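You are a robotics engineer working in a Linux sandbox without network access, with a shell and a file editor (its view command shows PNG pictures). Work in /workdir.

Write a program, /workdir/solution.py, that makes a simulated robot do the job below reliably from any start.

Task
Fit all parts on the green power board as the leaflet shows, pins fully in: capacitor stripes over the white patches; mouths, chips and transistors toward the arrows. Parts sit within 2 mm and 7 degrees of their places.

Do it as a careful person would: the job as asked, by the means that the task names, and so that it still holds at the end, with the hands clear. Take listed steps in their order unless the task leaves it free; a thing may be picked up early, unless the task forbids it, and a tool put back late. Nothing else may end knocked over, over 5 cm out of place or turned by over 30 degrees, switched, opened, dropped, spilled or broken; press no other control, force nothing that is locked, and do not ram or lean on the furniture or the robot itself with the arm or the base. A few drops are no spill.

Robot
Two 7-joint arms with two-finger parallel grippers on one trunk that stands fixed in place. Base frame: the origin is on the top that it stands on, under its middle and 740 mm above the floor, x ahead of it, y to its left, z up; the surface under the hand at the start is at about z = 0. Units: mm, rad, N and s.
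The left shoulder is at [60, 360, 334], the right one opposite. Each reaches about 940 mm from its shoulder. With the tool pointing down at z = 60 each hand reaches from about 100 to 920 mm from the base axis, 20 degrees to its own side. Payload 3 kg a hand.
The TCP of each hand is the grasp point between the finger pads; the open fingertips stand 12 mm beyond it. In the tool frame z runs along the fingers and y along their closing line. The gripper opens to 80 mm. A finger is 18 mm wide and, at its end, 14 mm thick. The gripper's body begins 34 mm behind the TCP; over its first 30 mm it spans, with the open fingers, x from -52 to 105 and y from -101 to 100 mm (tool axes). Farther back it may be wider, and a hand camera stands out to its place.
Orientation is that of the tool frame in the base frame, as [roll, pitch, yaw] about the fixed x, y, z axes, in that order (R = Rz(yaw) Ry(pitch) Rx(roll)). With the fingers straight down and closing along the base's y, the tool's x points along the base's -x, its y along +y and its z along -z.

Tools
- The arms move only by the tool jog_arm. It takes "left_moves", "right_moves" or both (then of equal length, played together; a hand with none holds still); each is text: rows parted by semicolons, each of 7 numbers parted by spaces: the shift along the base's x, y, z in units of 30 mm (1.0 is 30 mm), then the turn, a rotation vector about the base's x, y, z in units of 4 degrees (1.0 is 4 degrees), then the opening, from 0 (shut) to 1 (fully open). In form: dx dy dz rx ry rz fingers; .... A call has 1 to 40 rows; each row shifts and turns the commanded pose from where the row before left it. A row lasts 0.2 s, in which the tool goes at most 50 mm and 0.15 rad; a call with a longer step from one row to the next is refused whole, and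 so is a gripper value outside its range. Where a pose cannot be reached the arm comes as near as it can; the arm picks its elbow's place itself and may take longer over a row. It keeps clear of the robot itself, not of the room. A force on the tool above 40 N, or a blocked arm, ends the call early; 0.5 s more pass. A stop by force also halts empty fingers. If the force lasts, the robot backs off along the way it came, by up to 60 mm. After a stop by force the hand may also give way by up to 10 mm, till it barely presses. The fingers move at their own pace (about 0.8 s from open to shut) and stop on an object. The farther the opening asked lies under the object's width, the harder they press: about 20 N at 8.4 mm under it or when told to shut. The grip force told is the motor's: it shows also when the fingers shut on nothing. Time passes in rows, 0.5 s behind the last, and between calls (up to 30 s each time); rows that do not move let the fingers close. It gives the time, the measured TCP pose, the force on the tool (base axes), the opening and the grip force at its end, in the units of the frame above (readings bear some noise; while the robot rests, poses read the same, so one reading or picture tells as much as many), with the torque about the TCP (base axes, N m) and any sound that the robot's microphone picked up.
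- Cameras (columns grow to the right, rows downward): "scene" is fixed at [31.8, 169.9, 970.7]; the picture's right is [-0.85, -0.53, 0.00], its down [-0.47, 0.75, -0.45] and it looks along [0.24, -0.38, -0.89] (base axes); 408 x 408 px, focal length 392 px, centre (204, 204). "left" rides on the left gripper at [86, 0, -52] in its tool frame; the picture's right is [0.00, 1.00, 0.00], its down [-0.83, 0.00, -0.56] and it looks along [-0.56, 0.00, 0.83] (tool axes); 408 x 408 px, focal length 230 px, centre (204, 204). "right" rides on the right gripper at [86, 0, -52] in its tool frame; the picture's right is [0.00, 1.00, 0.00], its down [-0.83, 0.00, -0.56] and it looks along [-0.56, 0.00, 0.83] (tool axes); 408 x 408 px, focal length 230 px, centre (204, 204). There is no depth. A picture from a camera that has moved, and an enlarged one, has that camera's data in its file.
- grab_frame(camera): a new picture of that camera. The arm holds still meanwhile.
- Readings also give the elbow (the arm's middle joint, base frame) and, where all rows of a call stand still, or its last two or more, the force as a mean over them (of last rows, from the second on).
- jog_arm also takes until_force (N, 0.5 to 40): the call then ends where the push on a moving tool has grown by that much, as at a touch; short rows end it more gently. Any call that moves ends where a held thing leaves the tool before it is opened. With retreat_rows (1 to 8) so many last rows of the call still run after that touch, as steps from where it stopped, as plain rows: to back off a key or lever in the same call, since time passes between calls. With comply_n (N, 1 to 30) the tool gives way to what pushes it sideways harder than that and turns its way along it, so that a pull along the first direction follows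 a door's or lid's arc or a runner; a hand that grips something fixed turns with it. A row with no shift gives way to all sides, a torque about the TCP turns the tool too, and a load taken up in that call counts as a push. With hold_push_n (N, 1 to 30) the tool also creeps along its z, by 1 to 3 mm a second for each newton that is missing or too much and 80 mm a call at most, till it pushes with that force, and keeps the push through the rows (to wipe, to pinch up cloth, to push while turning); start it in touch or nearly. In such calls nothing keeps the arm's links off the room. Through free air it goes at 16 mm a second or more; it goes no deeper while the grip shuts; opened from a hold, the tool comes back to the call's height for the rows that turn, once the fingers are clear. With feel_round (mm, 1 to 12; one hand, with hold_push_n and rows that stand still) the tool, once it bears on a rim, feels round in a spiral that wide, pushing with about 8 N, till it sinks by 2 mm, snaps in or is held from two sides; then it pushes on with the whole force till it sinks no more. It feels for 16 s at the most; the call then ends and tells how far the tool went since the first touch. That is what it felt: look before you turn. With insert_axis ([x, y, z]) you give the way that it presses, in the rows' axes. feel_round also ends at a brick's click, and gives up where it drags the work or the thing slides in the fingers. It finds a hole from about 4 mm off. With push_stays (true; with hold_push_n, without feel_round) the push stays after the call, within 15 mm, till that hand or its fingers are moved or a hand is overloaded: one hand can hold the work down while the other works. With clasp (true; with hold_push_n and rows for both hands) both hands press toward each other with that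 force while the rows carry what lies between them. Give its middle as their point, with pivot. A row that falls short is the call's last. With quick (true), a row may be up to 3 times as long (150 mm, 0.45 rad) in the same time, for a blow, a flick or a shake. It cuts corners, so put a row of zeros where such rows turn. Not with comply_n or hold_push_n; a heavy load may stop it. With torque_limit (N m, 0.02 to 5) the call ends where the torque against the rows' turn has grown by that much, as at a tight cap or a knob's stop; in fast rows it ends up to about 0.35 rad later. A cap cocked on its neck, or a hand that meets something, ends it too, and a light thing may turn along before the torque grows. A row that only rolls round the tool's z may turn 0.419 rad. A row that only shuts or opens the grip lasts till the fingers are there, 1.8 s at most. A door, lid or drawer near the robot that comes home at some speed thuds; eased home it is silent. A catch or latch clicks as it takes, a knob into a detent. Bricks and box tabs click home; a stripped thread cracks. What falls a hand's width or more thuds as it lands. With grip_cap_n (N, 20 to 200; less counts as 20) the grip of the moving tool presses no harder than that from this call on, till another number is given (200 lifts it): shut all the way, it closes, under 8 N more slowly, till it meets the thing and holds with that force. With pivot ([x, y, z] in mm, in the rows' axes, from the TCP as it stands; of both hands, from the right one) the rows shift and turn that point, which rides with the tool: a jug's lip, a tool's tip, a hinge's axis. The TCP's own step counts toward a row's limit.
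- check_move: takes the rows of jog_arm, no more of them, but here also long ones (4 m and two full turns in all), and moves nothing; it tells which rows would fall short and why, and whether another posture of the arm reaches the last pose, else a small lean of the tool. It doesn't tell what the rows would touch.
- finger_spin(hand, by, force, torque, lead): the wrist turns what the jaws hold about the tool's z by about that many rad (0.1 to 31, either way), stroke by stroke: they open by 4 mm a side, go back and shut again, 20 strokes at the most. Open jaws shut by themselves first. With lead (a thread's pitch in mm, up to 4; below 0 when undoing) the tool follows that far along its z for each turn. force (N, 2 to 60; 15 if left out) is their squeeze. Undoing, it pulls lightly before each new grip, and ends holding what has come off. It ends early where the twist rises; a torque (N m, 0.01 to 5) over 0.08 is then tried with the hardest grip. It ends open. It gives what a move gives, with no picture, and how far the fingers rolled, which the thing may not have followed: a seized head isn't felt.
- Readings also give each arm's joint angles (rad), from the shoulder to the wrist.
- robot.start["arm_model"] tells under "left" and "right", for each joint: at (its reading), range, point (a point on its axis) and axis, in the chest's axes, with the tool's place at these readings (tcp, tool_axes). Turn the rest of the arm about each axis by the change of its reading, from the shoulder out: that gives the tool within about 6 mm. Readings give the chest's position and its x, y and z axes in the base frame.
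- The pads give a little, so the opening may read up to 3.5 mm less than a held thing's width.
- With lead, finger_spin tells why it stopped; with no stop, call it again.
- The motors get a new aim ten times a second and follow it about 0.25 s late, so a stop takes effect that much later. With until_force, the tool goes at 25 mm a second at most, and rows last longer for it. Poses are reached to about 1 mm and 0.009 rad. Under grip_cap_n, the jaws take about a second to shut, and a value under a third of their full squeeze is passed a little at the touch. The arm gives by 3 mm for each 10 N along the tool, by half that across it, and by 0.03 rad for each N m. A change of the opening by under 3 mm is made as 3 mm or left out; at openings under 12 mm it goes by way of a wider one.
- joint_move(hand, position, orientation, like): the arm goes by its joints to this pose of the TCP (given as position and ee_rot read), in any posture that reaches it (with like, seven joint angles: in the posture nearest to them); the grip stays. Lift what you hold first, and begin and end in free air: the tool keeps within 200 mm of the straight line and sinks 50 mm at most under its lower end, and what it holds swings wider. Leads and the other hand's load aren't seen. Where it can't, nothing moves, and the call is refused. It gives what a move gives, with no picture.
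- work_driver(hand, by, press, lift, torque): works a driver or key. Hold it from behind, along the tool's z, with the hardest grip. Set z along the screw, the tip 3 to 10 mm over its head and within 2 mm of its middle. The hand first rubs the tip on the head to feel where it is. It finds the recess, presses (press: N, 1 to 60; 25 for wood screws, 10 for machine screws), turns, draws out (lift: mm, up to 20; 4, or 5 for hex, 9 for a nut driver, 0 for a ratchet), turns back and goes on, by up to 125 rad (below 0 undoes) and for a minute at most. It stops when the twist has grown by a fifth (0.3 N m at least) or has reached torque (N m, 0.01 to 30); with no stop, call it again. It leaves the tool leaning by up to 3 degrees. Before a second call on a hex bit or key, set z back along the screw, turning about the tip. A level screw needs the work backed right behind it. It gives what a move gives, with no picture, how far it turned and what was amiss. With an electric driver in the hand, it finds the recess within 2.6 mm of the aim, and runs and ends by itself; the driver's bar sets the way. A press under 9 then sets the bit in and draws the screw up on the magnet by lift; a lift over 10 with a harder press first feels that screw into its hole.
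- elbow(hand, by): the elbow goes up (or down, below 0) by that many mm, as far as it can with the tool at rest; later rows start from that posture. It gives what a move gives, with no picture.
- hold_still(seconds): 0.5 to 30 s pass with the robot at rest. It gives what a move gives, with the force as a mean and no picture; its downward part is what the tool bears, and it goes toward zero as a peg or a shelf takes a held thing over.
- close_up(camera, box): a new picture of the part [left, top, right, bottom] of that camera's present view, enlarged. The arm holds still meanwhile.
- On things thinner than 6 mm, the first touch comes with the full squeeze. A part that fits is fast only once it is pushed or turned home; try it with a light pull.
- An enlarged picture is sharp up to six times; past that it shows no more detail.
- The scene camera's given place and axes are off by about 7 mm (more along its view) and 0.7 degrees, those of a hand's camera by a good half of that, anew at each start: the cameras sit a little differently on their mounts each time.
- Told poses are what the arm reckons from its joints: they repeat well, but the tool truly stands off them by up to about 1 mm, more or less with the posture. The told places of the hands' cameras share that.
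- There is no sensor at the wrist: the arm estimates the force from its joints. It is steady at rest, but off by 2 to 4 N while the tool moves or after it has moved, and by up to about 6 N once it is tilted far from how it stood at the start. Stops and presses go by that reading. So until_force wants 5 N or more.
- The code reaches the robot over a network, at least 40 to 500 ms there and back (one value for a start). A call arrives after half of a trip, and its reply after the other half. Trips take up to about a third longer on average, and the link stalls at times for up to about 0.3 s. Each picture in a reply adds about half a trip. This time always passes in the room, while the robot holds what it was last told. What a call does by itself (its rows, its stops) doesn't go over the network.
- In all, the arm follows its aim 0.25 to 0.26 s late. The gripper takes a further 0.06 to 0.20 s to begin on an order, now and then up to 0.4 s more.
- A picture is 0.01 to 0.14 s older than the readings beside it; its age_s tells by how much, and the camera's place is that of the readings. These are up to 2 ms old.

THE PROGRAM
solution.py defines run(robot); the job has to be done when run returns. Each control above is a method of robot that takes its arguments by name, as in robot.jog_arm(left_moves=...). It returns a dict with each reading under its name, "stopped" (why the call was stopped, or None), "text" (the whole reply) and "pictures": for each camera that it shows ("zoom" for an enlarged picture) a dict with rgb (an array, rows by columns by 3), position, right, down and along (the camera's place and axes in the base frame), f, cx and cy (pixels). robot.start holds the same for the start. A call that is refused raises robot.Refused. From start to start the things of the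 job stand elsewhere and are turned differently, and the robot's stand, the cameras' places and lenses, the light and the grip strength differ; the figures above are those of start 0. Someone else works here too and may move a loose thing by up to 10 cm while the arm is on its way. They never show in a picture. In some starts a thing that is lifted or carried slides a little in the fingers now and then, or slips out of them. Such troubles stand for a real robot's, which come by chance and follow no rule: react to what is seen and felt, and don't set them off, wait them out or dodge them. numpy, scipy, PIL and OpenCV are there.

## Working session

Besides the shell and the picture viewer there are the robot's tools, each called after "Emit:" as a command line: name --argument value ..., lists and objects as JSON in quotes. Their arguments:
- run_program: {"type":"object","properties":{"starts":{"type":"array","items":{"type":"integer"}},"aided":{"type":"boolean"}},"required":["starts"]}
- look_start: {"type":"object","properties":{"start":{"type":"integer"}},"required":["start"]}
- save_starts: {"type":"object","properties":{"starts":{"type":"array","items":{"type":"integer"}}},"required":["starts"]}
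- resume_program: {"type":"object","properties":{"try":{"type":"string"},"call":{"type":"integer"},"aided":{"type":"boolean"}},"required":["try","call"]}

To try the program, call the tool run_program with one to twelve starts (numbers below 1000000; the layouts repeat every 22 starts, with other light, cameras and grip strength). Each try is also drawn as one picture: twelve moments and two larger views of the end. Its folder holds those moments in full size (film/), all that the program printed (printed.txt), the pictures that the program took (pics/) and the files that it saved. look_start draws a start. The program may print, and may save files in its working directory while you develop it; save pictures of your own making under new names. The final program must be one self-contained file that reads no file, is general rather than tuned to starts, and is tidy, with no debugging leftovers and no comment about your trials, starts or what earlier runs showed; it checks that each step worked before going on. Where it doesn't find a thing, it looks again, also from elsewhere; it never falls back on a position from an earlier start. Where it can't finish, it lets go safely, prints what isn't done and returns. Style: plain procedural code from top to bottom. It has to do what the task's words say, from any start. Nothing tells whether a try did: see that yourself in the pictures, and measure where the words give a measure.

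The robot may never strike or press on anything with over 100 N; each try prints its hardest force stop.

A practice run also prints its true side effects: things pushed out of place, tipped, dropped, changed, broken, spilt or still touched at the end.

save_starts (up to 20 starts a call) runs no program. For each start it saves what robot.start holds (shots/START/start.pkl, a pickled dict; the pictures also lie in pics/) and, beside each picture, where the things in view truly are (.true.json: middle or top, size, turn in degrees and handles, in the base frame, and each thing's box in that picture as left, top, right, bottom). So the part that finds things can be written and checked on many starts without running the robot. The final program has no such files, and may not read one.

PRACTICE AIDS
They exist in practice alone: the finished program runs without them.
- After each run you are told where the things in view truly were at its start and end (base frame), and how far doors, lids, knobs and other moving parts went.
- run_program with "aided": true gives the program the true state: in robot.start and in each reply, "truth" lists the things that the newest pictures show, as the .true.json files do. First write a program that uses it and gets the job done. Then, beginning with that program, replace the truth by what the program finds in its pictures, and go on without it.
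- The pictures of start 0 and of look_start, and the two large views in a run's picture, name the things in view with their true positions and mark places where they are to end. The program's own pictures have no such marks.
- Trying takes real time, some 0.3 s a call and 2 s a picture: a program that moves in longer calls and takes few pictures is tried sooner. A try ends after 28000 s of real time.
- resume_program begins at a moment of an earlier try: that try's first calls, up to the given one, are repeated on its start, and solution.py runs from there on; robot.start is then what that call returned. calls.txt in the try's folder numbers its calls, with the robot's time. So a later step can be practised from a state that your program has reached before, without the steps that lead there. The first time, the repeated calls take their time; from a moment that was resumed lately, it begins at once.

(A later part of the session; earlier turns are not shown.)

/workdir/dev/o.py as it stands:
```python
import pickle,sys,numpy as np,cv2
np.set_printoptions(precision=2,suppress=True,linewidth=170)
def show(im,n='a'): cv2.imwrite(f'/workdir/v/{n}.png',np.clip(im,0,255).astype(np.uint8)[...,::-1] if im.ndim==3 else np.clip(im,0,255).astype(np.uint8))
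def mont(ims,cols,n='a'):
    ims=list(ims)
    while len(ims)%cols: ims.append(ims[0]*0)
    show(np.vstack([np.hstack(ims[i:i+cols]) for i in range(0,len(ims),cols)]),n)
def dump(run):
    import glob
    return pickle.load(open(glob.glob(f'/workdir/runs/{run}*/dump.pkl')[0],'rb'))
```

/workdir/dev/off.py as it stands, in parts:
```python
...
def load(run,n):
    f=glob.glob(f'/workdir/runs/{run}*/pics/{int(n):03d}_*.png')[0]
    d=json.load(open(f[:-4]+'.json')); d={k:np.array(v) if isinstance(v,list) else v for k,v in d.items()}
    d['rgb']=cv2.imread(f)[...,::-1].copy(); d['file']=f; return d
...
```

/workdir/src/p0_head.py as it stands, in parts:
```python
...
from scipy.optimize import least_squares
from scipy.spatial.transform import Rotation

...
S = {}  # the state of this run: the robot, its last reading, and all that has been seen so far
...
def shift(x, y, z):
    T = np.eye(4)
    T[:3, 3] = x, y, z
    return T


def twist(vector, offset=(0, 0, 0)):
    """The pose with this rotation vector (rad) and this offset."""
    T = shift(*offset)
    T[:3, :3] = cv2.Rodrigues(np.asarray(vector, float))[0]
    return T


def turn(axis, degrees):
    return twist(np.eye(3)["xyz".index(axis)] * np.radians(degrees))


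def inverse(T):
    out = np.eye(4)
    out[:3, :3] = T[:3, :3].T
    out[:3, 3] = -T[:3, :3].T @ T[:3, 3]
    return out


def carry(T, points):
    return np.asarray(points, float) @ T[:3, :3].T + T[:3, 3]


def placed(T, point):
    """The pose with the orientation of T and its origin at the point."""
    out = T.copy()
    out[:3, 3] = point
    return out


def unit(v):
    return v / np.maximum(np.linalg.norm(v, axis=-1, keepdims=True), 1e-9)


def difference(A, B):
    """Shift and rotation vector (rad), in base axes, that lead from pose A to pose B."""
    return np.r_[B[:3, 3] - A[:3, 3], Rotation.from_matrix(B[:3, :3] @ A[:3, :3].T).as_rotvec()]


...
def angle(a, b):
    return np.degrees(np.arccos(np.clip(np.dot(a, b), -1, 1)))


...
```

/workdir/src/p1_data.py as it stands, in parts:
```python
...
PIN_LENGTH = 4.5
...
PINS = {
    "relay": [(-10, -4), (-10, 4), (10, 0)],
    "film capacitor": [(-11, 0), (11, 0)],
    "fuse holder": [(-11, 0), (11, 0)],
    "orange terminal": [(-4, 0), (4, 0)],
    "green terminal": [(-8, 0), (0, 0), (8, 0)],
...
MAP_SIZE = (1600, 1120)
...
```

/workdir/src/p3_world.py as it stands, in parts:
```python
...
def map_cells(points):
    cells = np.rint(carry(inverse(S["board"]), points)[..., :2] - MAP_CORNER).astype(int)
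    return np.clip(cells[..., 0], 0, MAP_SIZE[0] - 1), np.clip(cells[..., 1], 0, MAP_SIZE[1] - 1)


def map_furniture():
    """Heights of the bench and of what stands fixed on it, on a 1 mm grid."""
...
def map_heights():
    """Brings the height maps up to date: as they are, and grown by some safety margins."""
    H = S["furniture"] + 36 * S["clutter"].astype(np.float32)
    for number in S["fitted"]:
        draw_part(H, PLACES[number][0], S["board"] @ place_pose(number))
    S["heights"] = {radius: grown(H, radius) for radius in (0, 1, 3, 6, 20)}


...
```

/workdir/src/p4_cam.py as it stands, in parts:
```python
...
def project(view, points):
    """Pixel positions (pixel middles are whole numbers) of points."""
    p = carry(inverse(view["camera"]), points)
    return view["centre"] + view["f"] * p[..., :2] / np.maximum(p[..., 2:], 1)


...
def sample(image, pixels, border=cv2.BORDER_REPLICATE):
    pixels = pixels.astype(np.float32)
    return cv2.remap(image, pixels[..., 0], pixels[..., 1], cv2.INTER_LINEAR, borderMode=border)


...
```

View /workdir/v/a.png

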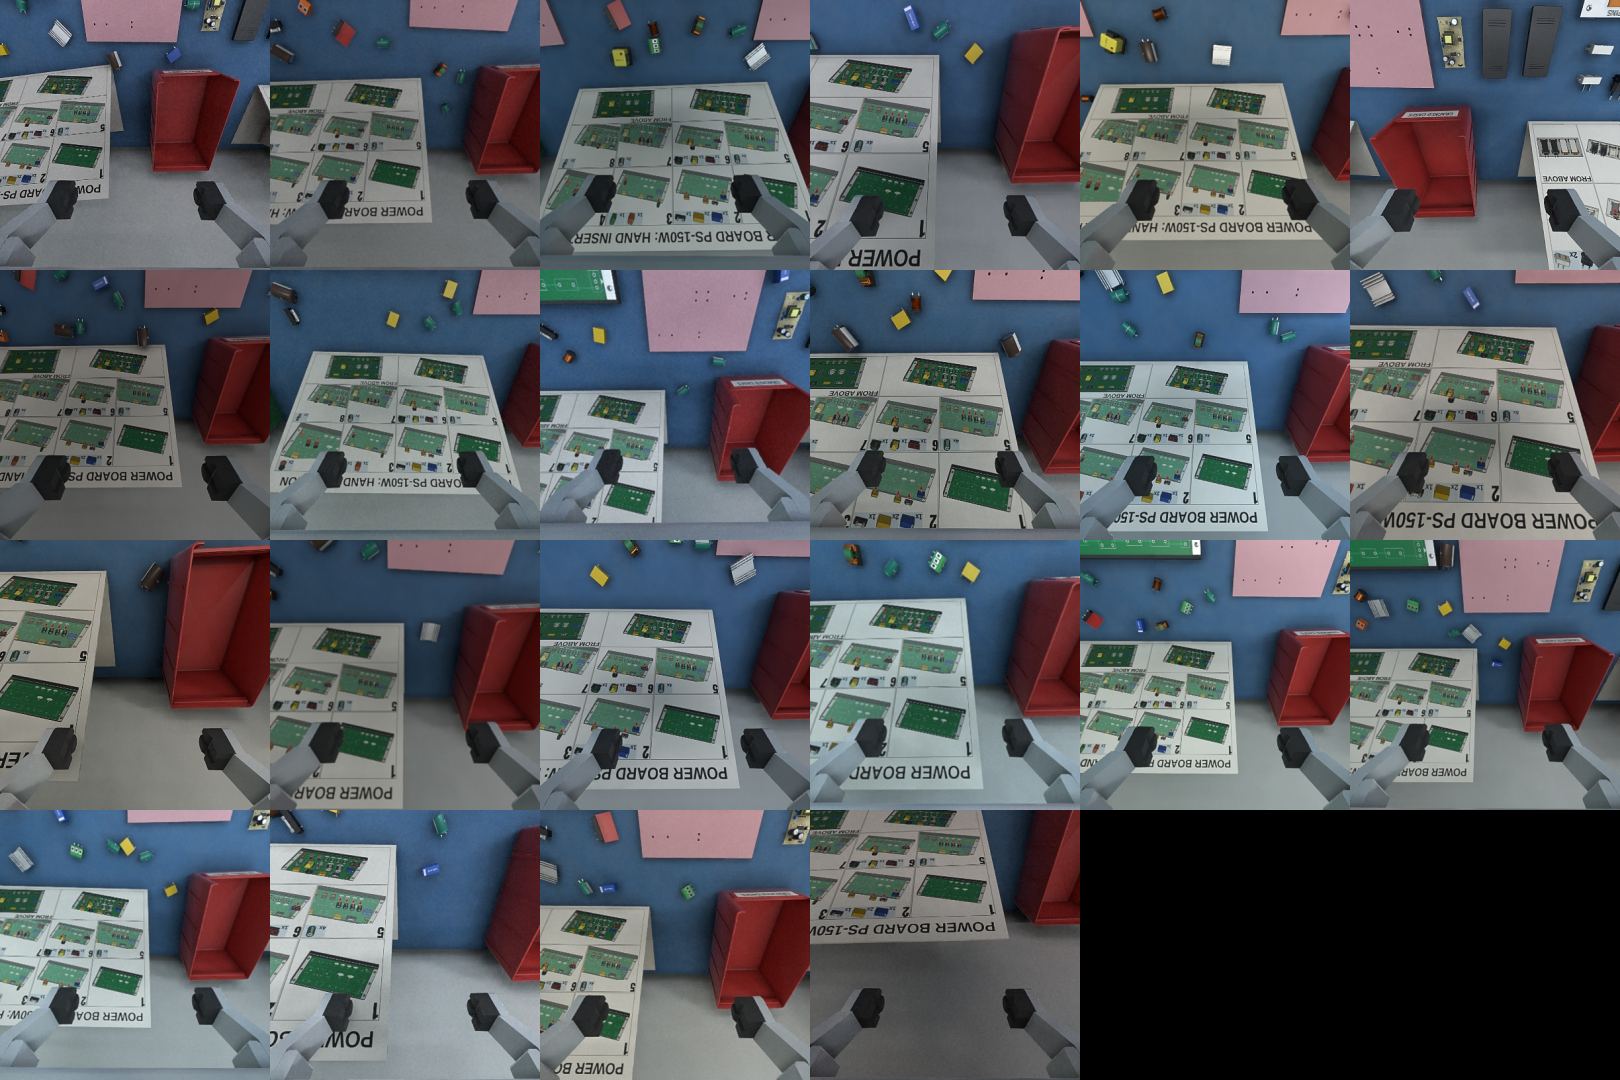

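```bash
cd /workdir && python -c "
exec(open('dev/o.py').read())
import json
D=dump('011_start4')
for i in (12,14): print([(x['name'],x['centre']) for x in D['pics'][i]['truth']])
import collections
C=collections.Counter()
for s in range(22):
    seen={}
    for c in ('scene','left','right'):
        import glob
        for f in glob.glob(f'shots/{s}/pics/*{c}.true.json'):
            t=json.load(open(f)); t=t if isinstance(t,list) else t['things']
            for x in t: seen[x['name'],tuple(x.get('centre',[]))]=x
    for k in seen: C[k[0]]+=1
print(C)
"
```

```text
[('fuse holder', [265.0, -494.0, 15.0]), ('yellow film capacitor', [168.0, -129.0, 6.0]), ('yellow film capacitor', [496.0, 246.0, 6.0]), ('blue relay', [446.0, 174.0, 17.0]), ('green terminal', [330.0, 271.0, 7.0]), ('orange terminal', [312.0, -306.0, 7.0]), ('drum inductor', [445.0, -184.0, 9.0]), ('drum inductor', [605.0, -396.0, 9.0]), ('small capacitor', [480.0, -559.0, 8.0]), ('small capacitor', [136.0, 227.0, 8.0]), ('small capacitor', [404.0, -44.0, 15.0]), ('small capacitor', [145.0, 82.0, 8.0]), ('ring choke', [139.0, 149.0, 17.0]), ('large transformer', [489.0, -283.0, 18.0]), ('red control card', [320.0, -531.0, 10.0]), ('large capacitor', [267.0, 11.0, 20.0])]
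[('fuse holder', [265.0, -494.0, 15.0]), ('yellow film capacitor', [168.0, -129.0, 6.0]), ('yellow film capacitor', [496.0, 246.0, 6.0]), ('blue relay', [446.0, 174.0, 17.0]), ('green terminal', [330.0, 271.0, 7.0]), ('orange terminal', [312.0, -306.0, 7.0]), ('drum inductor', [445.0, -184.0, 9.0]), ('drum inductor', [605.0, -396.0, 9.0]), ('small capacitor', [480.0, -559.0, 8.0]), ('small capacitor', [136.0, 227.0, 8.0]), ('small capacitor', [145.0, 82.0, 8.0]), ('ring choke', [139.0, 149.0, 17.0]), ('large transformer', [489.0, -283.0, 18.0]), ('red control card', [320.0, -531.0, 10.0]), ('large capacitor', [267.0, 11.0, 20.0]), ('large capacitor', [503.0, -220.0, 13.0])]
Counter({'small capacitor': 86, 'yellow film capacitor': 43, 'drum inductor': 41, 'large capacitor': 33, 'fuse holder': 22, 'blue relay': 21, 'green terminal': 21, 'orange terminal': 21, 'ring choke': 21, 'red control card': 19, 'large transformer': 18, 'heat sink': 6})
```

```bash
cd /workdir && cat > src/p1b_models.py <<'E'

# ---------------------------------------------------------------- what the parts look like

# Hue, saturation from and to, width across the hue, brightness from and to.
PAINTS = {
    "mat": (211, 0.30, 0.56, 0.045, 18, 190), "foam": (343, 0.18, 0.42, 0.05, 40, 250),
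    "black": (215, -0.10, 0.16, 0.07, 0, 70), "silver": (215, -0.08, 0.26, 0.06, 75, 255),
    "white": (215, -0.08, 0.16, 0.06, 65, 255), "blue": (231, 0.42, 0.85, 0.10, 35, 255),
    "yellow": (45, 0.48, 0.85, 0.09, 50, 255), "tape": (57, 0.48, 0.85, 0.09, 45, 255),
    "orange": (20, 0.52, 0.85, 0.10, 55, 255), "copper": (20, 0.45, 0.85, 0.12, 25, 255),
    "red": (359, 0.55, 0.90, 0.10, 40, 255), "green": (130, 0.40, 0.75, 0.11, 30, 220),
    "teal": (171, 0.42, 0.80, 0.09, 25, 190), "brown": (12, 0.14, 0.45, 0.10, 18, 135),
}
PAINT_NAMES = list(PAINTS)
PAINT_TABLE = np.array(list(PAINTS.values()), np.float32)


def block(paint, x, y, z):
    return paint, np.array(list(itertools.product(x, y, z)), float)


def prism(paint, outline, ends, axes="xyz"):
    """An outline in the first two of the axes, drawn out along the third."""
    points = np.array([(a, b, c) for a, b in outline for c in ends], float)
    return paint, points[:, [axes.index(axis) for axis in "xyz"]]


def arc(radius, middle=(0, 0), start=0, end=345, step=15):
    turns = np.radians(np.arange(start, end + 1, step))
    return np.c_[np.cos(turns), np.sin(turns)] * radius + middle


def rounded(x, y, radius):
    """The outline of a rectangle with these half sides and round corners."""
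    quarter = arc(radius, (x - radius, y - radius), 0, 90, 22.5)
    return np.vstack([quarter * sign for sign in itertools.product((1, -1), repeat=2)])


def terminal(paint, ways):
    side = [(-6.5, 0), (6.5, 0), (6.5, 20), (-3.5, 20), (-6.5, 17)]
    solids = [prism(paint, side, (-4 * ways, 4 * ways), "yzx")]
    for x in np.arange(ways) * 8 - 4 * (ways - 1):
        solids += [block("white", (x - 2.9, x + 2.9), (-6.6, -6.5), (3, 11.2)),
                   block("black", (x - 2, x + 2), (-6.7, -6.6), (4.6, 9.6)),
                   prism("silver", arc(2.6, (x, 1), step=30), (20, 20.1))]
    return solids


def capacitor(paint, radius, height):
    return [prism(paint, arc(radius), (0, height)),
            prism("white", arc(radius + 0.15, (0, 0), -120, -60), (3.5, height + 0.05)),
            prism("silver", arc(0.76 * radius), (height, height + 0.1))]


SHAPES = {
    "relay": [block("blue", (-14.5, 14.5), (-6.3, 6.3), (0, 21.5)), block("white", (-12.5, -9.5), (-5, 5), (21.5, 21.6))],
    "film capacitor": [block("yellow", (-13, 13), (-5.5, 5.5), (0, 20))],
    "fuse holder": [block("black", (-16, 16), (-6, 6), (0, 10)), block("silver", (6, 11), (-3.5, 3.5), (10, 17)),
                    block("silver", (-11, -6), (-3.5, 3.5), (10, 17)), prism("white", arc(2.5, (0, 14.5), step=30), (-6, 6), "yzx")],
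    "orange terminal": terminal("orange", 2),
    "green terminal": terminal("green", 3),
    "drum inductor": [prism("black", arc(9), (0, 3.3)), prism("copper", arc(7.7), (3.3, 19)), prism("black", arc(9), (19, 22))],
    "small capacitor": capacitor("teal", 8, 25.7),
    "control card": [block("black", (-16, 16), (-4, 4), (0, 8)), block("red", (-19, 19), (-0.8, 0.8), (8, 33))],
    "transformer": [block("black", (-16, 16), (-17, 17), (0, 4)), block("black", (-18, 18), (-6, 6), (4, 27)),
                    prism("tape", rounded(11.3, 14, 3), (4, 31)), prism("red", arc(2.5, (-5, -7.7), step=30), (31, 31.1))],
    "ring choke": [block("black", (-14, 14), (-9, 9), (0, 3)), prism("green", arc(12.7, (0, 15.7)), (-5.5, 5.5), "xzy"),
                   prism("copper", arc(14, (0, 15.7), -60, 60), (-6.5, 6.5), "xzy"),
                   prism("copper", arc(14, (0, 15.7), 120, 240), (-6.5, 6.5), "xzy")],
    "large capacitor": capacitor("brown", 12.5, 36),
    "heat sink": [block("silver", (-17, 17), (-6.5, 6.5), (0, 36))],
}


def facets(points):
    """The planes (normal, offset) of a convex solid, and the corners that lie on each."""
    planes = np.unique(ConvexHull(points).equations.round(5) + 0.0, axis=0)
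    return planes, np.abs(points @ planes[:, :3].T + planes[:, 3]).T < 0.002


def spread(a, b, spacing):
    count = max(1, round(np.linalg.norm(b - a) / spacing))
    return a + (b - a) * (np.arange(count)[:, None] + 0.5) / count


def face_points(corners, normal, spacing):
    """A grid of points that covers a convex face, and the area for which each stands."""
    u = unit(np.cross(normal, np.eye(3)[np.argmin(np.abs(normal))]))
    axes = np.array([u, np.cross(normal, u)])
    flat = (corners - corners[0]) @ axes.T
    low, high = flat.min(0), flat.max(0)
    grid = np.array(list(itertools.product(*(spread(low[i:i + 1], high[i:i + 1], spacing)[:, 0] for i in (0, 1)))))
    outline = ConvexHull(flat)
    grid = grid[(grid @ outline.equations[:, :2].T + outline.equations[:, 2]).max(1) < 1e-6]
    return corners[0] + grid @ axes, outline.volume / max(len(grid), 1)


def packed(solids):
    """The planes of some solids in one array, and where those of each begin."""
    planes = [facets(points)[0] for points in solids]
    return np.vstack(planes), np.cumsum([0] + [len(p) for p in planes[:-1]])


def depth_inside(pack, points):
    """How deep each point lies in each solid; below 0 outside."""
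    planes, starts = pack
    return -np.maximum.reduceat(points @ planes[:, :3].T + planes[:, 3], starts, axis=1)


def first_hit(pack, eye, points):
    """For rays from the eye through the points: the first solid met (or -1), and how far before the point."""
    planes, starts = pack
    rays = points - eye
    slope = (unit(rays) @ planes[:, :3].T).astype(np.float32) + np.float32(1e-7)
    t = -(planes[:, :3] @ eye + planes[:, 3]).astype(np.float32) / slope
    enter = np.maximum.reduceat(np.where(slope < 0, t, 0), starts, axis=1)
    leave = np.minimum.reduceat(np.where(slope > 0, t, 1e6), starts, axis=1)
    enter[enter >= leave] = 1e6
    nearest = enter.min(1)
    return np.where(nearest < 1e6, enter.argmin(1), -1), np.linalg.norm(rays, axis=1) - nearest


def build_model(kind):
    """Points on the faces, edges and pins of a part, from its solids."""
    solids = [points for _, points in SHAPES[kind]]
    paints = np.array([PAINT_NAMES.index(paint) for paint, _ in SHAPES[kind]])
    pack, skin, edges = packed(solids), [], []
    for paint, points in zip(paints, solids):
        planes, on = facets(points)
        thin = np.ptp(points, axis=0).min() < 0.2
        for plane, corners in zip(planes, on):
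            grid, area = face_points(points[corners], plane[:3], 1.0)
            skin += [(*p, *plane[:3], area, paint) for p in grid]
        for i, j in itertools.combinations(range(len(planes)), 2):
            shared = points[on[i] & on[j]]
            if len(shared) >= 2 and np.linalg.norm(shared[-1] - shared[0]) > 0.5:
                along = unit(shared[-1] - shared[0])
                edges += [(*p, *along, *planes[i, :3], *planes[j, :3], thin) for p in spread(shared[0], shared[-1], 1.3)]
    skin, edges = np.array(skin), np.array(edges)
    skin = skin[depth_inside(pack, skin[:, :3] + 0.03 * skin[:, 3:6]).max(1) < 0]
    edges = edges[depth_inside(pack, edges[:, :3]).max(1) < 0.02]
    tips = np.array([(x, y, -PIN_LENGTH) for x, y in PINS[kind]])
    return dict(solids=solids, paints=paints, pack=pack, skin=skin, edges=edges, tips=tips,
                corners=np.vstack(solids + [tips]), middle=np.array([0, 0, skin[:, 2].max() / 2]),
                pins=np.vstack([tips + [0, 0, up] for up in (1.0, 1.7, 2.4, 3.1, 3.8)]))


MODELS = {kind: build_model(kind) for kind in SHAPES}
E
sed -i 's/^from scipy.spatial.transform import Rotation/from scipy.spatial import ConvexHull\nfrom scipy.spatial.transform import Rotation/' src/p0_head.py
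cat > dev/load.py <<'E'
import glob as _g,time
exec(open('/workdir/dev/o.py').read())
for _f in sorted(_g.glob('/workdir/src/p*.py')): exec(compile(open(_f).read(),_f,'exec'))
SILK=np.ones(3)
E
time python -c "
exec(open('dev/load.py').read())
for k,m in MODELS.items(): print(k,len(m['skin']),len(m['edges']),len(m['pack'][0]))
"; ls src
```

```text
relay 2625 236 12
film capacitor 2052 172 6
fuse holder 2076 412 32
orange terminal 1660 342 59
green terminal 2233 464 85
drum inductor 1704 696 78
small capacitor 1714 672 59
control card 3176 344 12
transformer 6022 996 48
ring choke 3706 640 54
large capacitor 3632 984 59
heat sink 4268 256 6
p0_head.py
p1_data.py
p1b_models.py
p2_arm.py
p3_world.py
p4_cam.py
real	0m1.004s
user	0m1.060s
sys	0m0.176s
```

```bash
cd /workdir && cat > src/p5_fit.py <<'E'

# ---------------------------------------------------------------- fitting a model to pictures

def likeness(rgb, paint):
    """How well colours agree with a paint (a name, or an array of numbers): 0 to 1."""
    number = PAINT_NAMES.index(paint) if isinstance(paint, str) else paint
    hue, pale, deep, width, dark, bright = np.moveaxis(PAINT_TABLE[number], -1, 0)
    r, g, b = np.moveaxis(rgb, -1, 0)
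    value = np.maximum(np.maximum(r, g), b)
    x, y = r - (g + b) / 2, (g - b) * 0.866
    cos, sin = np.cos(np.radians(hue)), np.sin(np.radians(hue))
    along, across = x * cos + y * sin, np.abs(y * cos - x * sin)
    off = np.maximum(np.maximum(pale * value - along, along - deep * value), 0) ** 2
    off += np.maximum(across - width * value, 0) ** 2
    off = off / (1.5 + 0.035 * value) ** 2 + np.maximum(np.maximum(dark - value, value - bright), 0) ** 2 / 150
    return np.exp(-off / 2)


def bare(rgb):
    return np.maximum(likeness(rgb, "mat"), likeness(rgb, "foam"))


def gain(rgb, paint):
    """What it counts for a pose that it puts this paint on these colours."""
    empty = bare(rgb)
    return likeness(rgb, paint) * (1.5 - empty) - 0.5 - 0.3 * empty


def in_sight(model, pose, view, points):
    """Which points of a part a picture shows: neither the part nor a finger is in the way."""
    eye = carry(inverse(pose), view["camera"][:3, 3])
    pixels = project(view, carry(pose, points))
    seen = (pixels > 3).all(1) & (pixels < len(view["rgb"]) - 4).all(1) & (first_hit(model["pack"], eye, points)[1] < 0.4)
    for T, pack in view.get("fingers", []):
        seen &= first_hit(pack, carry(inverse(T), view["camera"][:3, 3]), carry(inverse(T) @ pose, points))[1] < 0
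    return seen


def profiles(pose, view, points, along, reach):
    """The colours on short lines across edges: their directions in space, steps in mm, and colours."""
    points, along = carry(pose, points), along @ pose[:3, :3].T
    rays = points - view["camera"][:3, 3]
    across = unit(np.cross(along, rays))
    step = max(0.15, 0.7 * np.linalg.norm(rays, axis=1).mean() / view["f"])
    steps = np.arange(-int(reach / step) - 8, int(reach / step) + 9) * step
    lines = points[:, None] + steps[:, None] * across[:, None]
    colours = sum(sample(view["rgb"], project(view, lines + k * along[:, None])) for k in (-0.45, 0, 0.45)) / 3
    return points, across, steps, colours


def best_peaks(steps, strength, evidence, reach):
    """On each line the place of the likeliest peak, and its evidence."""
    before, at, after = strength[:, :-2], strength[:, 1:-1], strength[:, 2:]
    evidence = evidence[:, 1:-1] * (at >= before) * (at > after)
    rows, k = np.arange(len(at)), (evidence * np.exp(-0.5 * (steps[1:-1] / reach * 1.5) ** 2)).argmax(1)
    before, at, after = before[rows, k], at[rows, k], after[rows, k]
    fine = np.clip((after - before) / np.maximum(2 * (2 * at - before - after), 1e-6), -0.5, 0.5)
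    return steps[k + 1] + fine * (steps[1] - steps[0]), evidence[rows, k]


def measure_edges(model, pose, view, reach):
    """Points on the visible edges, directions across them, how far off they show, and the evidence."""
    eye, edges = carry(inverse(pose), view["camera"][:3, 3]), model["edges"]
    toward = unit(eye - edges[:, :3])
    one, two = (edges[:, 6:9] * toward).sum(1), (edges[:, 9:12] * toward).sum(1)
    sharp = (edges[:, 6:9] * edges[:, 9:12]).sum(1) < 0.75
    useful = ((one > 0) != (two > 0)) | (sharp & (np.minimum(one, two) > 0.12))
    edges = edges[useful & (np.abs((edges[:, 3:6] * toward).sum(1)) < 0.9)]
    edges = edges[in_sight(model, pose, view, edges[:, :3])]
    if not len(edges):
        return np.zeros((0, 8))
    points, across, steps, colours = profiles(pose, view, edges[:, :3], edges[:, 3:6], reach)
    colours = (colours[:, :-1] + colours[:, 1:]) / 2
    jump = np.linalg.norm(colours[:, 5:-3] - colours[:, 3:-5] + colours[:, 4:-4] * 0, axis=2)
    sides = [(colours[:, 1:-7] + colours[:, 2:-6]) / 2, (colours[:, 6:-2] + colours[:, 7:-1]) / 2]
    solids = [first_hit(model["pack"], eye, edges[:, :3] + k * across @ pose[:3, :3])[0] for k in (-0.45, 0.45)]
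    paints = [model["paints"][np.where(a < 0, b, a)][:, None] for a, b in (solids, solids[::-1])]
    evidence = jump / (jump + 5 + 0.06 * np.maximum(*sides).max(2))
    for side, solid, paint in zip(sides, solids, paints):
        like = likeness(side, paint)
        evidence *= np.where(solid[:, None] < 0, 1 - 0.7 * like, 0.12 + 0.88 * like)
    off, evidence = best_peaks((steps[4:-5] + steps[5:-4]) / 2, jump, evidence, reach)
    return np.c_[points, across, off, evidence][np.maximum(*solids) >= 0]


def measure_pins(model, pose, view, reach):
    """The same for the pins, which show as thin lines that differ from both their sides."""
    pins = model["pins"][in_sight(model, pose, view, model["pins"])]
    if not len(pins):
        return np.zeros((0, 8))
    points, across, steps, colours = profiles(pose, view, pins, np.tile([0, 0, 1.0], (len(pins), 1)), reach + 1)
    wide, half = min(7, int(round(1.0 / (steps[1] - steps[0])))), max(1, int(0.46 / (steps[1] - steps[0])))
    at = np.arange(7, len(steps) - 7)
    ridge = np.mean([np.minimum(*(np.linalg.norm(colours[:, at + k] - colours[:, at + side], axis=2)
                                  for side in (-wide, wide))) for k in range(-half, half + 1)], axis=0)
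    off, evidence = best_peaks(steps[at], ridge, ridge ** 2 / (ridge ** 2 + 25 ** 2), reach)
    return np.c_[points, across, off, evidence]


def shifted(view, wobble):
    """The view with its camera moved by its share of the error between the arms' reckonings."""
    return dict(view, camera=shift(*(view.get("slack", np.zeros((3, 3))) @ wobble)) @ view["camera"])


def refine(kind, pose, views, reaches=(3, 2, 1.2, 0.7), wobble=(0, 0, 0), trust=(4, 4, 4, 0.3, 0.3, 0.3), prior=None):
    """Moves a pose till the part's edges and pins lie on those of the pictures."""
    model, wobble = MODELS[kind], np.array(wobble, float)
    prior = (pose if prior is None else prior) @ shift(*model["middle"])
    firm = np.r_[1 / np.array(trust), 1, 1, 1] ** 2
    for reach in reaches:
        middle, rows = carry(pose, model["middle"]), []
        for view in views:
            for measure, weight in ((measure_edges, 1), (measure_pins, 2)):
                m = measure(model, pose, shifted(view, wobble), reach)
                rows.append(np.c_[m[:, 3:6], np.cross(m[:, :3] - middle, m[:, 3:6]),
                                  -m[:, 3:6] @ view.get("slack", np.zeros((3, 3))), m[:, 6], weight * m[:, 7]])
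        rows = np.vstack(rows)
        J, off, evidence = rows[:, :9], rows[:, 9], rows[:, 10]
        pull, x = np.r_[difference(pose @ shift(*model["middle"]), prior), -wobble], np.zeros(9)
        for scale in reach * np.array([1, 0.6, 0.4, 0.3]):
            w = 4 * evidence / (1 + ((off - J @ x) / scale) ** 2) ** 2
            x = np.linalg.solve(J.T * w @ J + np.diag(firm), J.T @ (w * off) + firm * pull)
        pose = twist(x[3:6], middle + x[:3]) @ shift(*-middle) @ pose
        wobble = wobble + x[6:]
    return judge(kind, pose, views, wobble)


def judge(kind, pose, views, wobble=np.zeros(3)):
    """How well a pose explains the pictures: a sum, and the shares of colours, edges and pins that agree."""
    model, colours, edges, pins = MODELS[kind], [], [], []
    for view in views:
        view, skin = shifted(view, wobble), model["skin"]
        facing = (unit(carry(inverse(pose), view["camera"][:3, 3]) - skin[:, :3]) * skin[:, 3:6]).sum(1)
        skin, facing = skin[facing > 0.1], facing[facing > 0.1]
        seen = in_sight(model, pose, view, skin[:, :3])
        if seen.any():
            rgb = sample(view["rgb"], project(view, carry(pose, skin[seen, :3]))[None])[0]
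            colours.append(np.c_[gain(rgb, skin[seen, 7].astype(int)), (skin[:, 6] * facing)[seen]])
        for found, measure in ((edges, measure_edges), (pins, measure_pins)):
            m = measure(model, pose, view, 0.6)
            found.append(m[:, 7] * np.exp(-0.5 * (m[:, 6] / 0.35) ** 2))
    colours, edges, pins = np.vstack(colours + [[0, 1]]), np.concatenate(edges), np.concatenate(pins)
    return dict(kind=kind, pose=pose, wobble=wobble, colours=np.average(colours[:, 0], weights=colours[:, 1]),
                edges=edges.sum() / max(len(edges), 1), pins=pins.sum() / max(len(pins), 1),
                score=0.3 * colours[:, 0] @ colours[:, 1] + (edges - 0.2).sum() + 4 * (pins - 0.3).sum())


def attitudes(step):
    """Orientations of a part all round: each side up, in steps of that many degrees, and each heading."""
    for tilt in range(0, 181, step):
        for roll in range(0, 360, step if 30 < tilt < 150 else 90) if 0 < tilt < 180 else [0]:
            yield [turn("z", heading) @ turn("x", tilt) @ turn("z", roll) for heading in range(0, 360, 15)]


def match_templates(kind, view, spot, reach, groups):
    """For each group of orientations the one, and the place near the spot, that suits a picture best."""
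    model, cell, half = MODELS[kind], 1.4, 22
    eye = view["camera"][:3, 3]
    depth, ahead = np.linalg.norm(spot - eye), unit(spot - eye)
    right = unit(np.cross(view["camera"][:3, 1], ahead))
    axes = np.array([right, np.cross(ahead, right), ahead])
    steps = np.arange(-int(reach / cell) - half, int(reach / cell) + half + 1) * cell
    plane = spot + np.stack(np.meshgrid(steps, steps), -1) @ axes[:2]
    pixels = project(view, plane)
    rgb = sample(cv2.GaussianBlur(view["rgb"], (0, 0), 0.25 * cell * view["f"] / depth), pixels)
    inside = ((pixels > 0) & (pixels < len(view["rgb"]))).all(2)
    gains = {paint: (gain(rgb, paint) * inside).astype(np.float32) for paint in set(model["paints"])}
    found = []
    for group in groups:
        tries = []
        for T in group:
            R = axes @ T[:3, :3]
            skin = model["skin"][model["skin"][:, 3:6] @ R[2] < 0.1]
            p = (skin[:, :3] - model["middle"] - 0.4 * skin[:, 3:6]) @ R.T
            order = np.argsort(-p[:, 2])
            cells = np.rint(p[order, :2] / (1 + p[order, 2:] / depth) / cell).astype(int) + half
            template = np.full((2 * half + 1,) * 2, -1)
            template[cells[:, 1], cells[:, 0]] = skin[order, 7]
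            total = sum(cv2.matchTemplate(G, (template == paint).astype(np.float32), cv2.TM_CCORR) for paint, G in gains.items())
            _, best, _, (i, j) = cv2.minMaxLoc(total)
            tries.append((best, placed(T, plane[j + half, i + half]) @ shift(*-model["middle"])))
        found.append(max(tries, key=lambda item: item[0]))
    return sorted(found, key=lambda item: -item[0])


def set_down(kind, pose, eye):
    """The pose moved along the line of sight till the part rests on the bench."""
    model = MODELS[kind]
    for _ in range(2):
        body, tips = carry(pose, model["skin"][::5, :3]), carry(pose, model["tips"])
        under = np.minimum(S["furniture"][map_cells(body)], 8)
        sink = min((body[:, 2] - under).min(), tips[:, 2].min())
        ray = carry(pose, model["middle"]) - eye
        pose = shift(*ray * sink / -ray[2]) @ pose
    return pose


def twins(kind, pose):
    """The poses in which a part would have much the same outline."""
    middle = shift(*MODELS[kind]["middle"])
    rolls = range(0, 360, 20) if kind in ROUND else (0, 180)
    return [pose @ middle @ turn("x", flip) @ turn("z", roll) @ inverse(middle) for flip in (0, 180) for roll in rolls]


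def best_twin(fit, views, **options):
    """The fit turned the way round that explains the pictures best."""
    kind = fit["kind"]
    fits = sorted((judge(kind, T, views, fit["wobble"]) for T in twins(kind, fit["pose"])), key=lambda f: -f["score"])
    fits = [refine(kind, f["pose"], views, (1.5, 1, 0.7), f["wobble"], **options) for f in fits[:4]]
    return max(fits + [fit], key=lambda f: f["score"])


def recognise(kind, view, spot, reach):
    """The best fit of a loose part near a spot to one picture from above."""
    eye = view["camera"][:3, 3]
    rough = match_templates(kind, view, spot, reach, attitudes(30))
    fits = [refine(kind, set_down(kind, T, eye), [view], trust=(4, 4, 1, 0.15, 0.15, 0.3)) for _, T in rough[:10]]
    return best_twin(max(fits, key=lambda f: f["score"]), [view], trust=(4, 4, 1, 0.15, 0.15, 0.5))
E
cat >> src/p1_data.py <<'E'
ROUND = ("drum inductor", "small capacitor", "large capacitor")
E
cat >> dev/load.py <<'E'
NAMES={'blue relay':'relay','yellow film capacitor':'film capacitor','large transformer':'transformer','red control card':'control card'}
def V(p): return dict(p,rgb=p['rgb'].astype(np.float32))
def world(D):
    S.update(D['S']); S['fitted']=[]; map_furniture(); S['clutter']=np.zeros(MAP_SIZE,bool); map_heights()
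def overlay(fit,view,size=300,rad=32,draw=True,gam=.75):
    m=MODELS[fit['kind']]; view=shifted(view,fit['wobble']); c=carry(fit['pose'],m['middle']); px=project(view,c); s=size/2/(view['f']*rad/np.linalg.norm(c-view['camera'][:3,3]))
    A=np.array([[s,0,size/2-s*px[0]],[0,s,size/2-s*px[1]]]); im=cv2.warpAffine(view['rgb'],A,(size,size),flags=cv2.INTER_CUBIC); im=(255*(np.clip(im,0,255)/255)**gam).astype(np.uint8)
    if draw:
      for me,col in ((measure_edges,(0,255,255)),(measure_pins,(255,0,255))):
        r=me(m,fit['pose'],view,.6)
        for p,e,o in zip(project(view,r[:,:3])@A[:,:2].T+A[:,2],r[:,7],r[:,6]):
            cv2.circle(im,(int(p[0]*16),int(p[1]*16)),12,col if e>.25 and abs(o)<.4 else (255,60,0),-1,cv2.LINE_AA,4)
      cv2.putText(im,'%.0f c%.2f e%.2f p%.2f'%(fit['score'],fit['colours'],fit['edges'],fit['pins']),(2,12),0,.42,(255,255,255))
    return im
def desc(f):
    T=f['pose']; return '%-16s %s tilt %.0f sc %.0f c%.2f e%.2f p%.2f'%(f['kind'],carry(T,MODELS[f['kind']]['middle']-[0,0,2.2]).round(1),angle(T[:3,2],[0,0,1]),f['score'],f['colours'],f['edges'],f['pins'])
E
cat > dev/t1.py <<'E'
exec(open('dev/load.py').read())
D=dump(sys.argv[1]); world(D); ims=[]
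P=[p for p in D['pics'] if isinstance(p['tag'],dict)]
for tag,g in itertools.groupby(P,key=lambda p:p['tag']):
    g=[V(p) for p in g]; k=NAMES.get(tag['name'],tag['name']); t=time.time()
    f=recognise(k,g[0],np.array(tag['centre'])+[3,-4,0],14); t=time.time()-t
    print(desc(f),tag['centre'],tag['tilt'],'%.1fs'%t)
    if len(g)>1:
        f=best_twin(refine(k,f['pose'],g),g); print('   ',desc(f))
    ims+=[overlay(f,v) for v in g]
mont(ims,6)
E
python dev/t1.py 011_start4
```

```text
small capacitor  [ 480.  -562.1   16.7] tilt 154 sc 102 c0.74 e0.34 p0.68 [480.0, -559.0, 8.0] 90 1.7s
control card     [ 319.9 -530.9   10.3] tilt 97 sc 412 c0.93 e0.58 p0.87 [320.0, -531.0, 10.0] 96 1.3s
    control card     [ 320.  -530.9    9.4] tilt 97 sc 865 c0.96 e0.63 p0.89
fuse holder      [ 263.8 -493.7   14.7] tilt 1 sc 154 c0.78 e0.78 p0.00 [265.0, -494.0, 15.0] 0 1.6s
drum inductor    [ 604.6 -395.9    9.2] tilt 90 sc 144 c0.77 e0.61 p0.93 [605.0, -396.0, 9.0] 90 1.2s
orange terminal  [ 311.9 -306.7   13.3] tilt 89 sc 175 c0.82 e0.69 p0.92 [312.0, -306.0, 7.0] 90 2.0s
transformer      [ 489.2 -283.3   18.7] tilt 0 sc 352 c0.87 e0.70 p0.00 [489.0, -283.0, 18.0] 0 1.9s
    transformer      [ 489.2 -283.3   19.2] tilt 0 sc 661 c0.75 e0.50 p0.00
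large capacitor  [ 503.2 -219.7   11.7] tilt 90 sc 147 c0.27 e0.64 p0.96 [503.0, -220.0, 13.0] 90 1.8s
    large capacitor  [ 503.3 -219.8   11. ] tilt 89 sc 168 c0.14 e0.38 p0.87
drum inductor    [ 445.4 -184.2    9.1] tilt 90 sc 145 c0.79 e0.60 p0.91 [445.0, -184.0, 9.0] 90 1.3s
    drum inductor    [ 445.2 -183.7    8.9] tilt 91 sc 253 c0.77 e0.45 p0.88
film capacitor   [ 168.2 -129.6    5. ] tilt 92 sc 226 c1.00 e0.85 p0.93 [168.0, -129.0, 6.0] 90 0.7s
small capacitor  [401.8 -45.3  18.4] tilt 3 sc 61 c0.69 e0.45 p0.00 [404.0, -44.0, 15.0] 11 1.6s
    small capacitor  [402.7 -46.   13.3] tilt 3 sc 87 c0.40 e0.28 p0.00
large capacitor  [266.1  -0.3  27.5] tilt 25 sc 135 c0.49 e0.37 p0.00 [267.0, 11.0, 20.0] 8 1.8s
    large capacitor  [266.    0.5  25. ] tilt 23 sc 130 c0.26 e0.21 p0.00
small capacitor  [145.1  81.7   7.8] tilt 93 sc 141 c0.79 e0.46 p0.89 [145.0, 82.0, 8.0] 90 1.6s
    small capacitor  [144.9  81.2   6.8] tilt 88 sc 264 c0.72 e0.43 p0.95
ring choke       [138.9 148.5  16.6] tilt 3 sc 91 c0.44 e0.45 p0.00 [139.0, 149.0, 17.0] 0 1.7s
    ring choke       [139.1 149.1  14.8] tilt 3 sc 163 c0.38 e0.38 p0.00
relay            [446.3 174.4  16.5] tilt 4 sc 121 c0.72 e0.71 p0.00 [446.0, 174.0, 17.0] 0 1.1s
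    relay            [446.3 173.4  15.6] tilt 4 sc 263 c0.76 e0.58 p0.00
small capacitor  [136.3 226.5   7.9] tilt 90 sc 139 c0.73 e0.50 p0.92 [136.0, 227.0, 8.0] 90 1.6s
film capacitor   [496.5 242.2  15.6] tilt 151 sc 178 c0.92 e0.57 p0.41 [496.0, 246.0, 6.0] 90 0.7s
green terminal   [330.6 270.3   6.4] tilt 87 sc 273 c0.87 e0.73 p0.94 [330.0, 271.0, 7.0] 90 2.1s
    green terminal   [330.5 270.1   6.3] tilt 90 sc 586 c0.87 e0.68 p0.91
```

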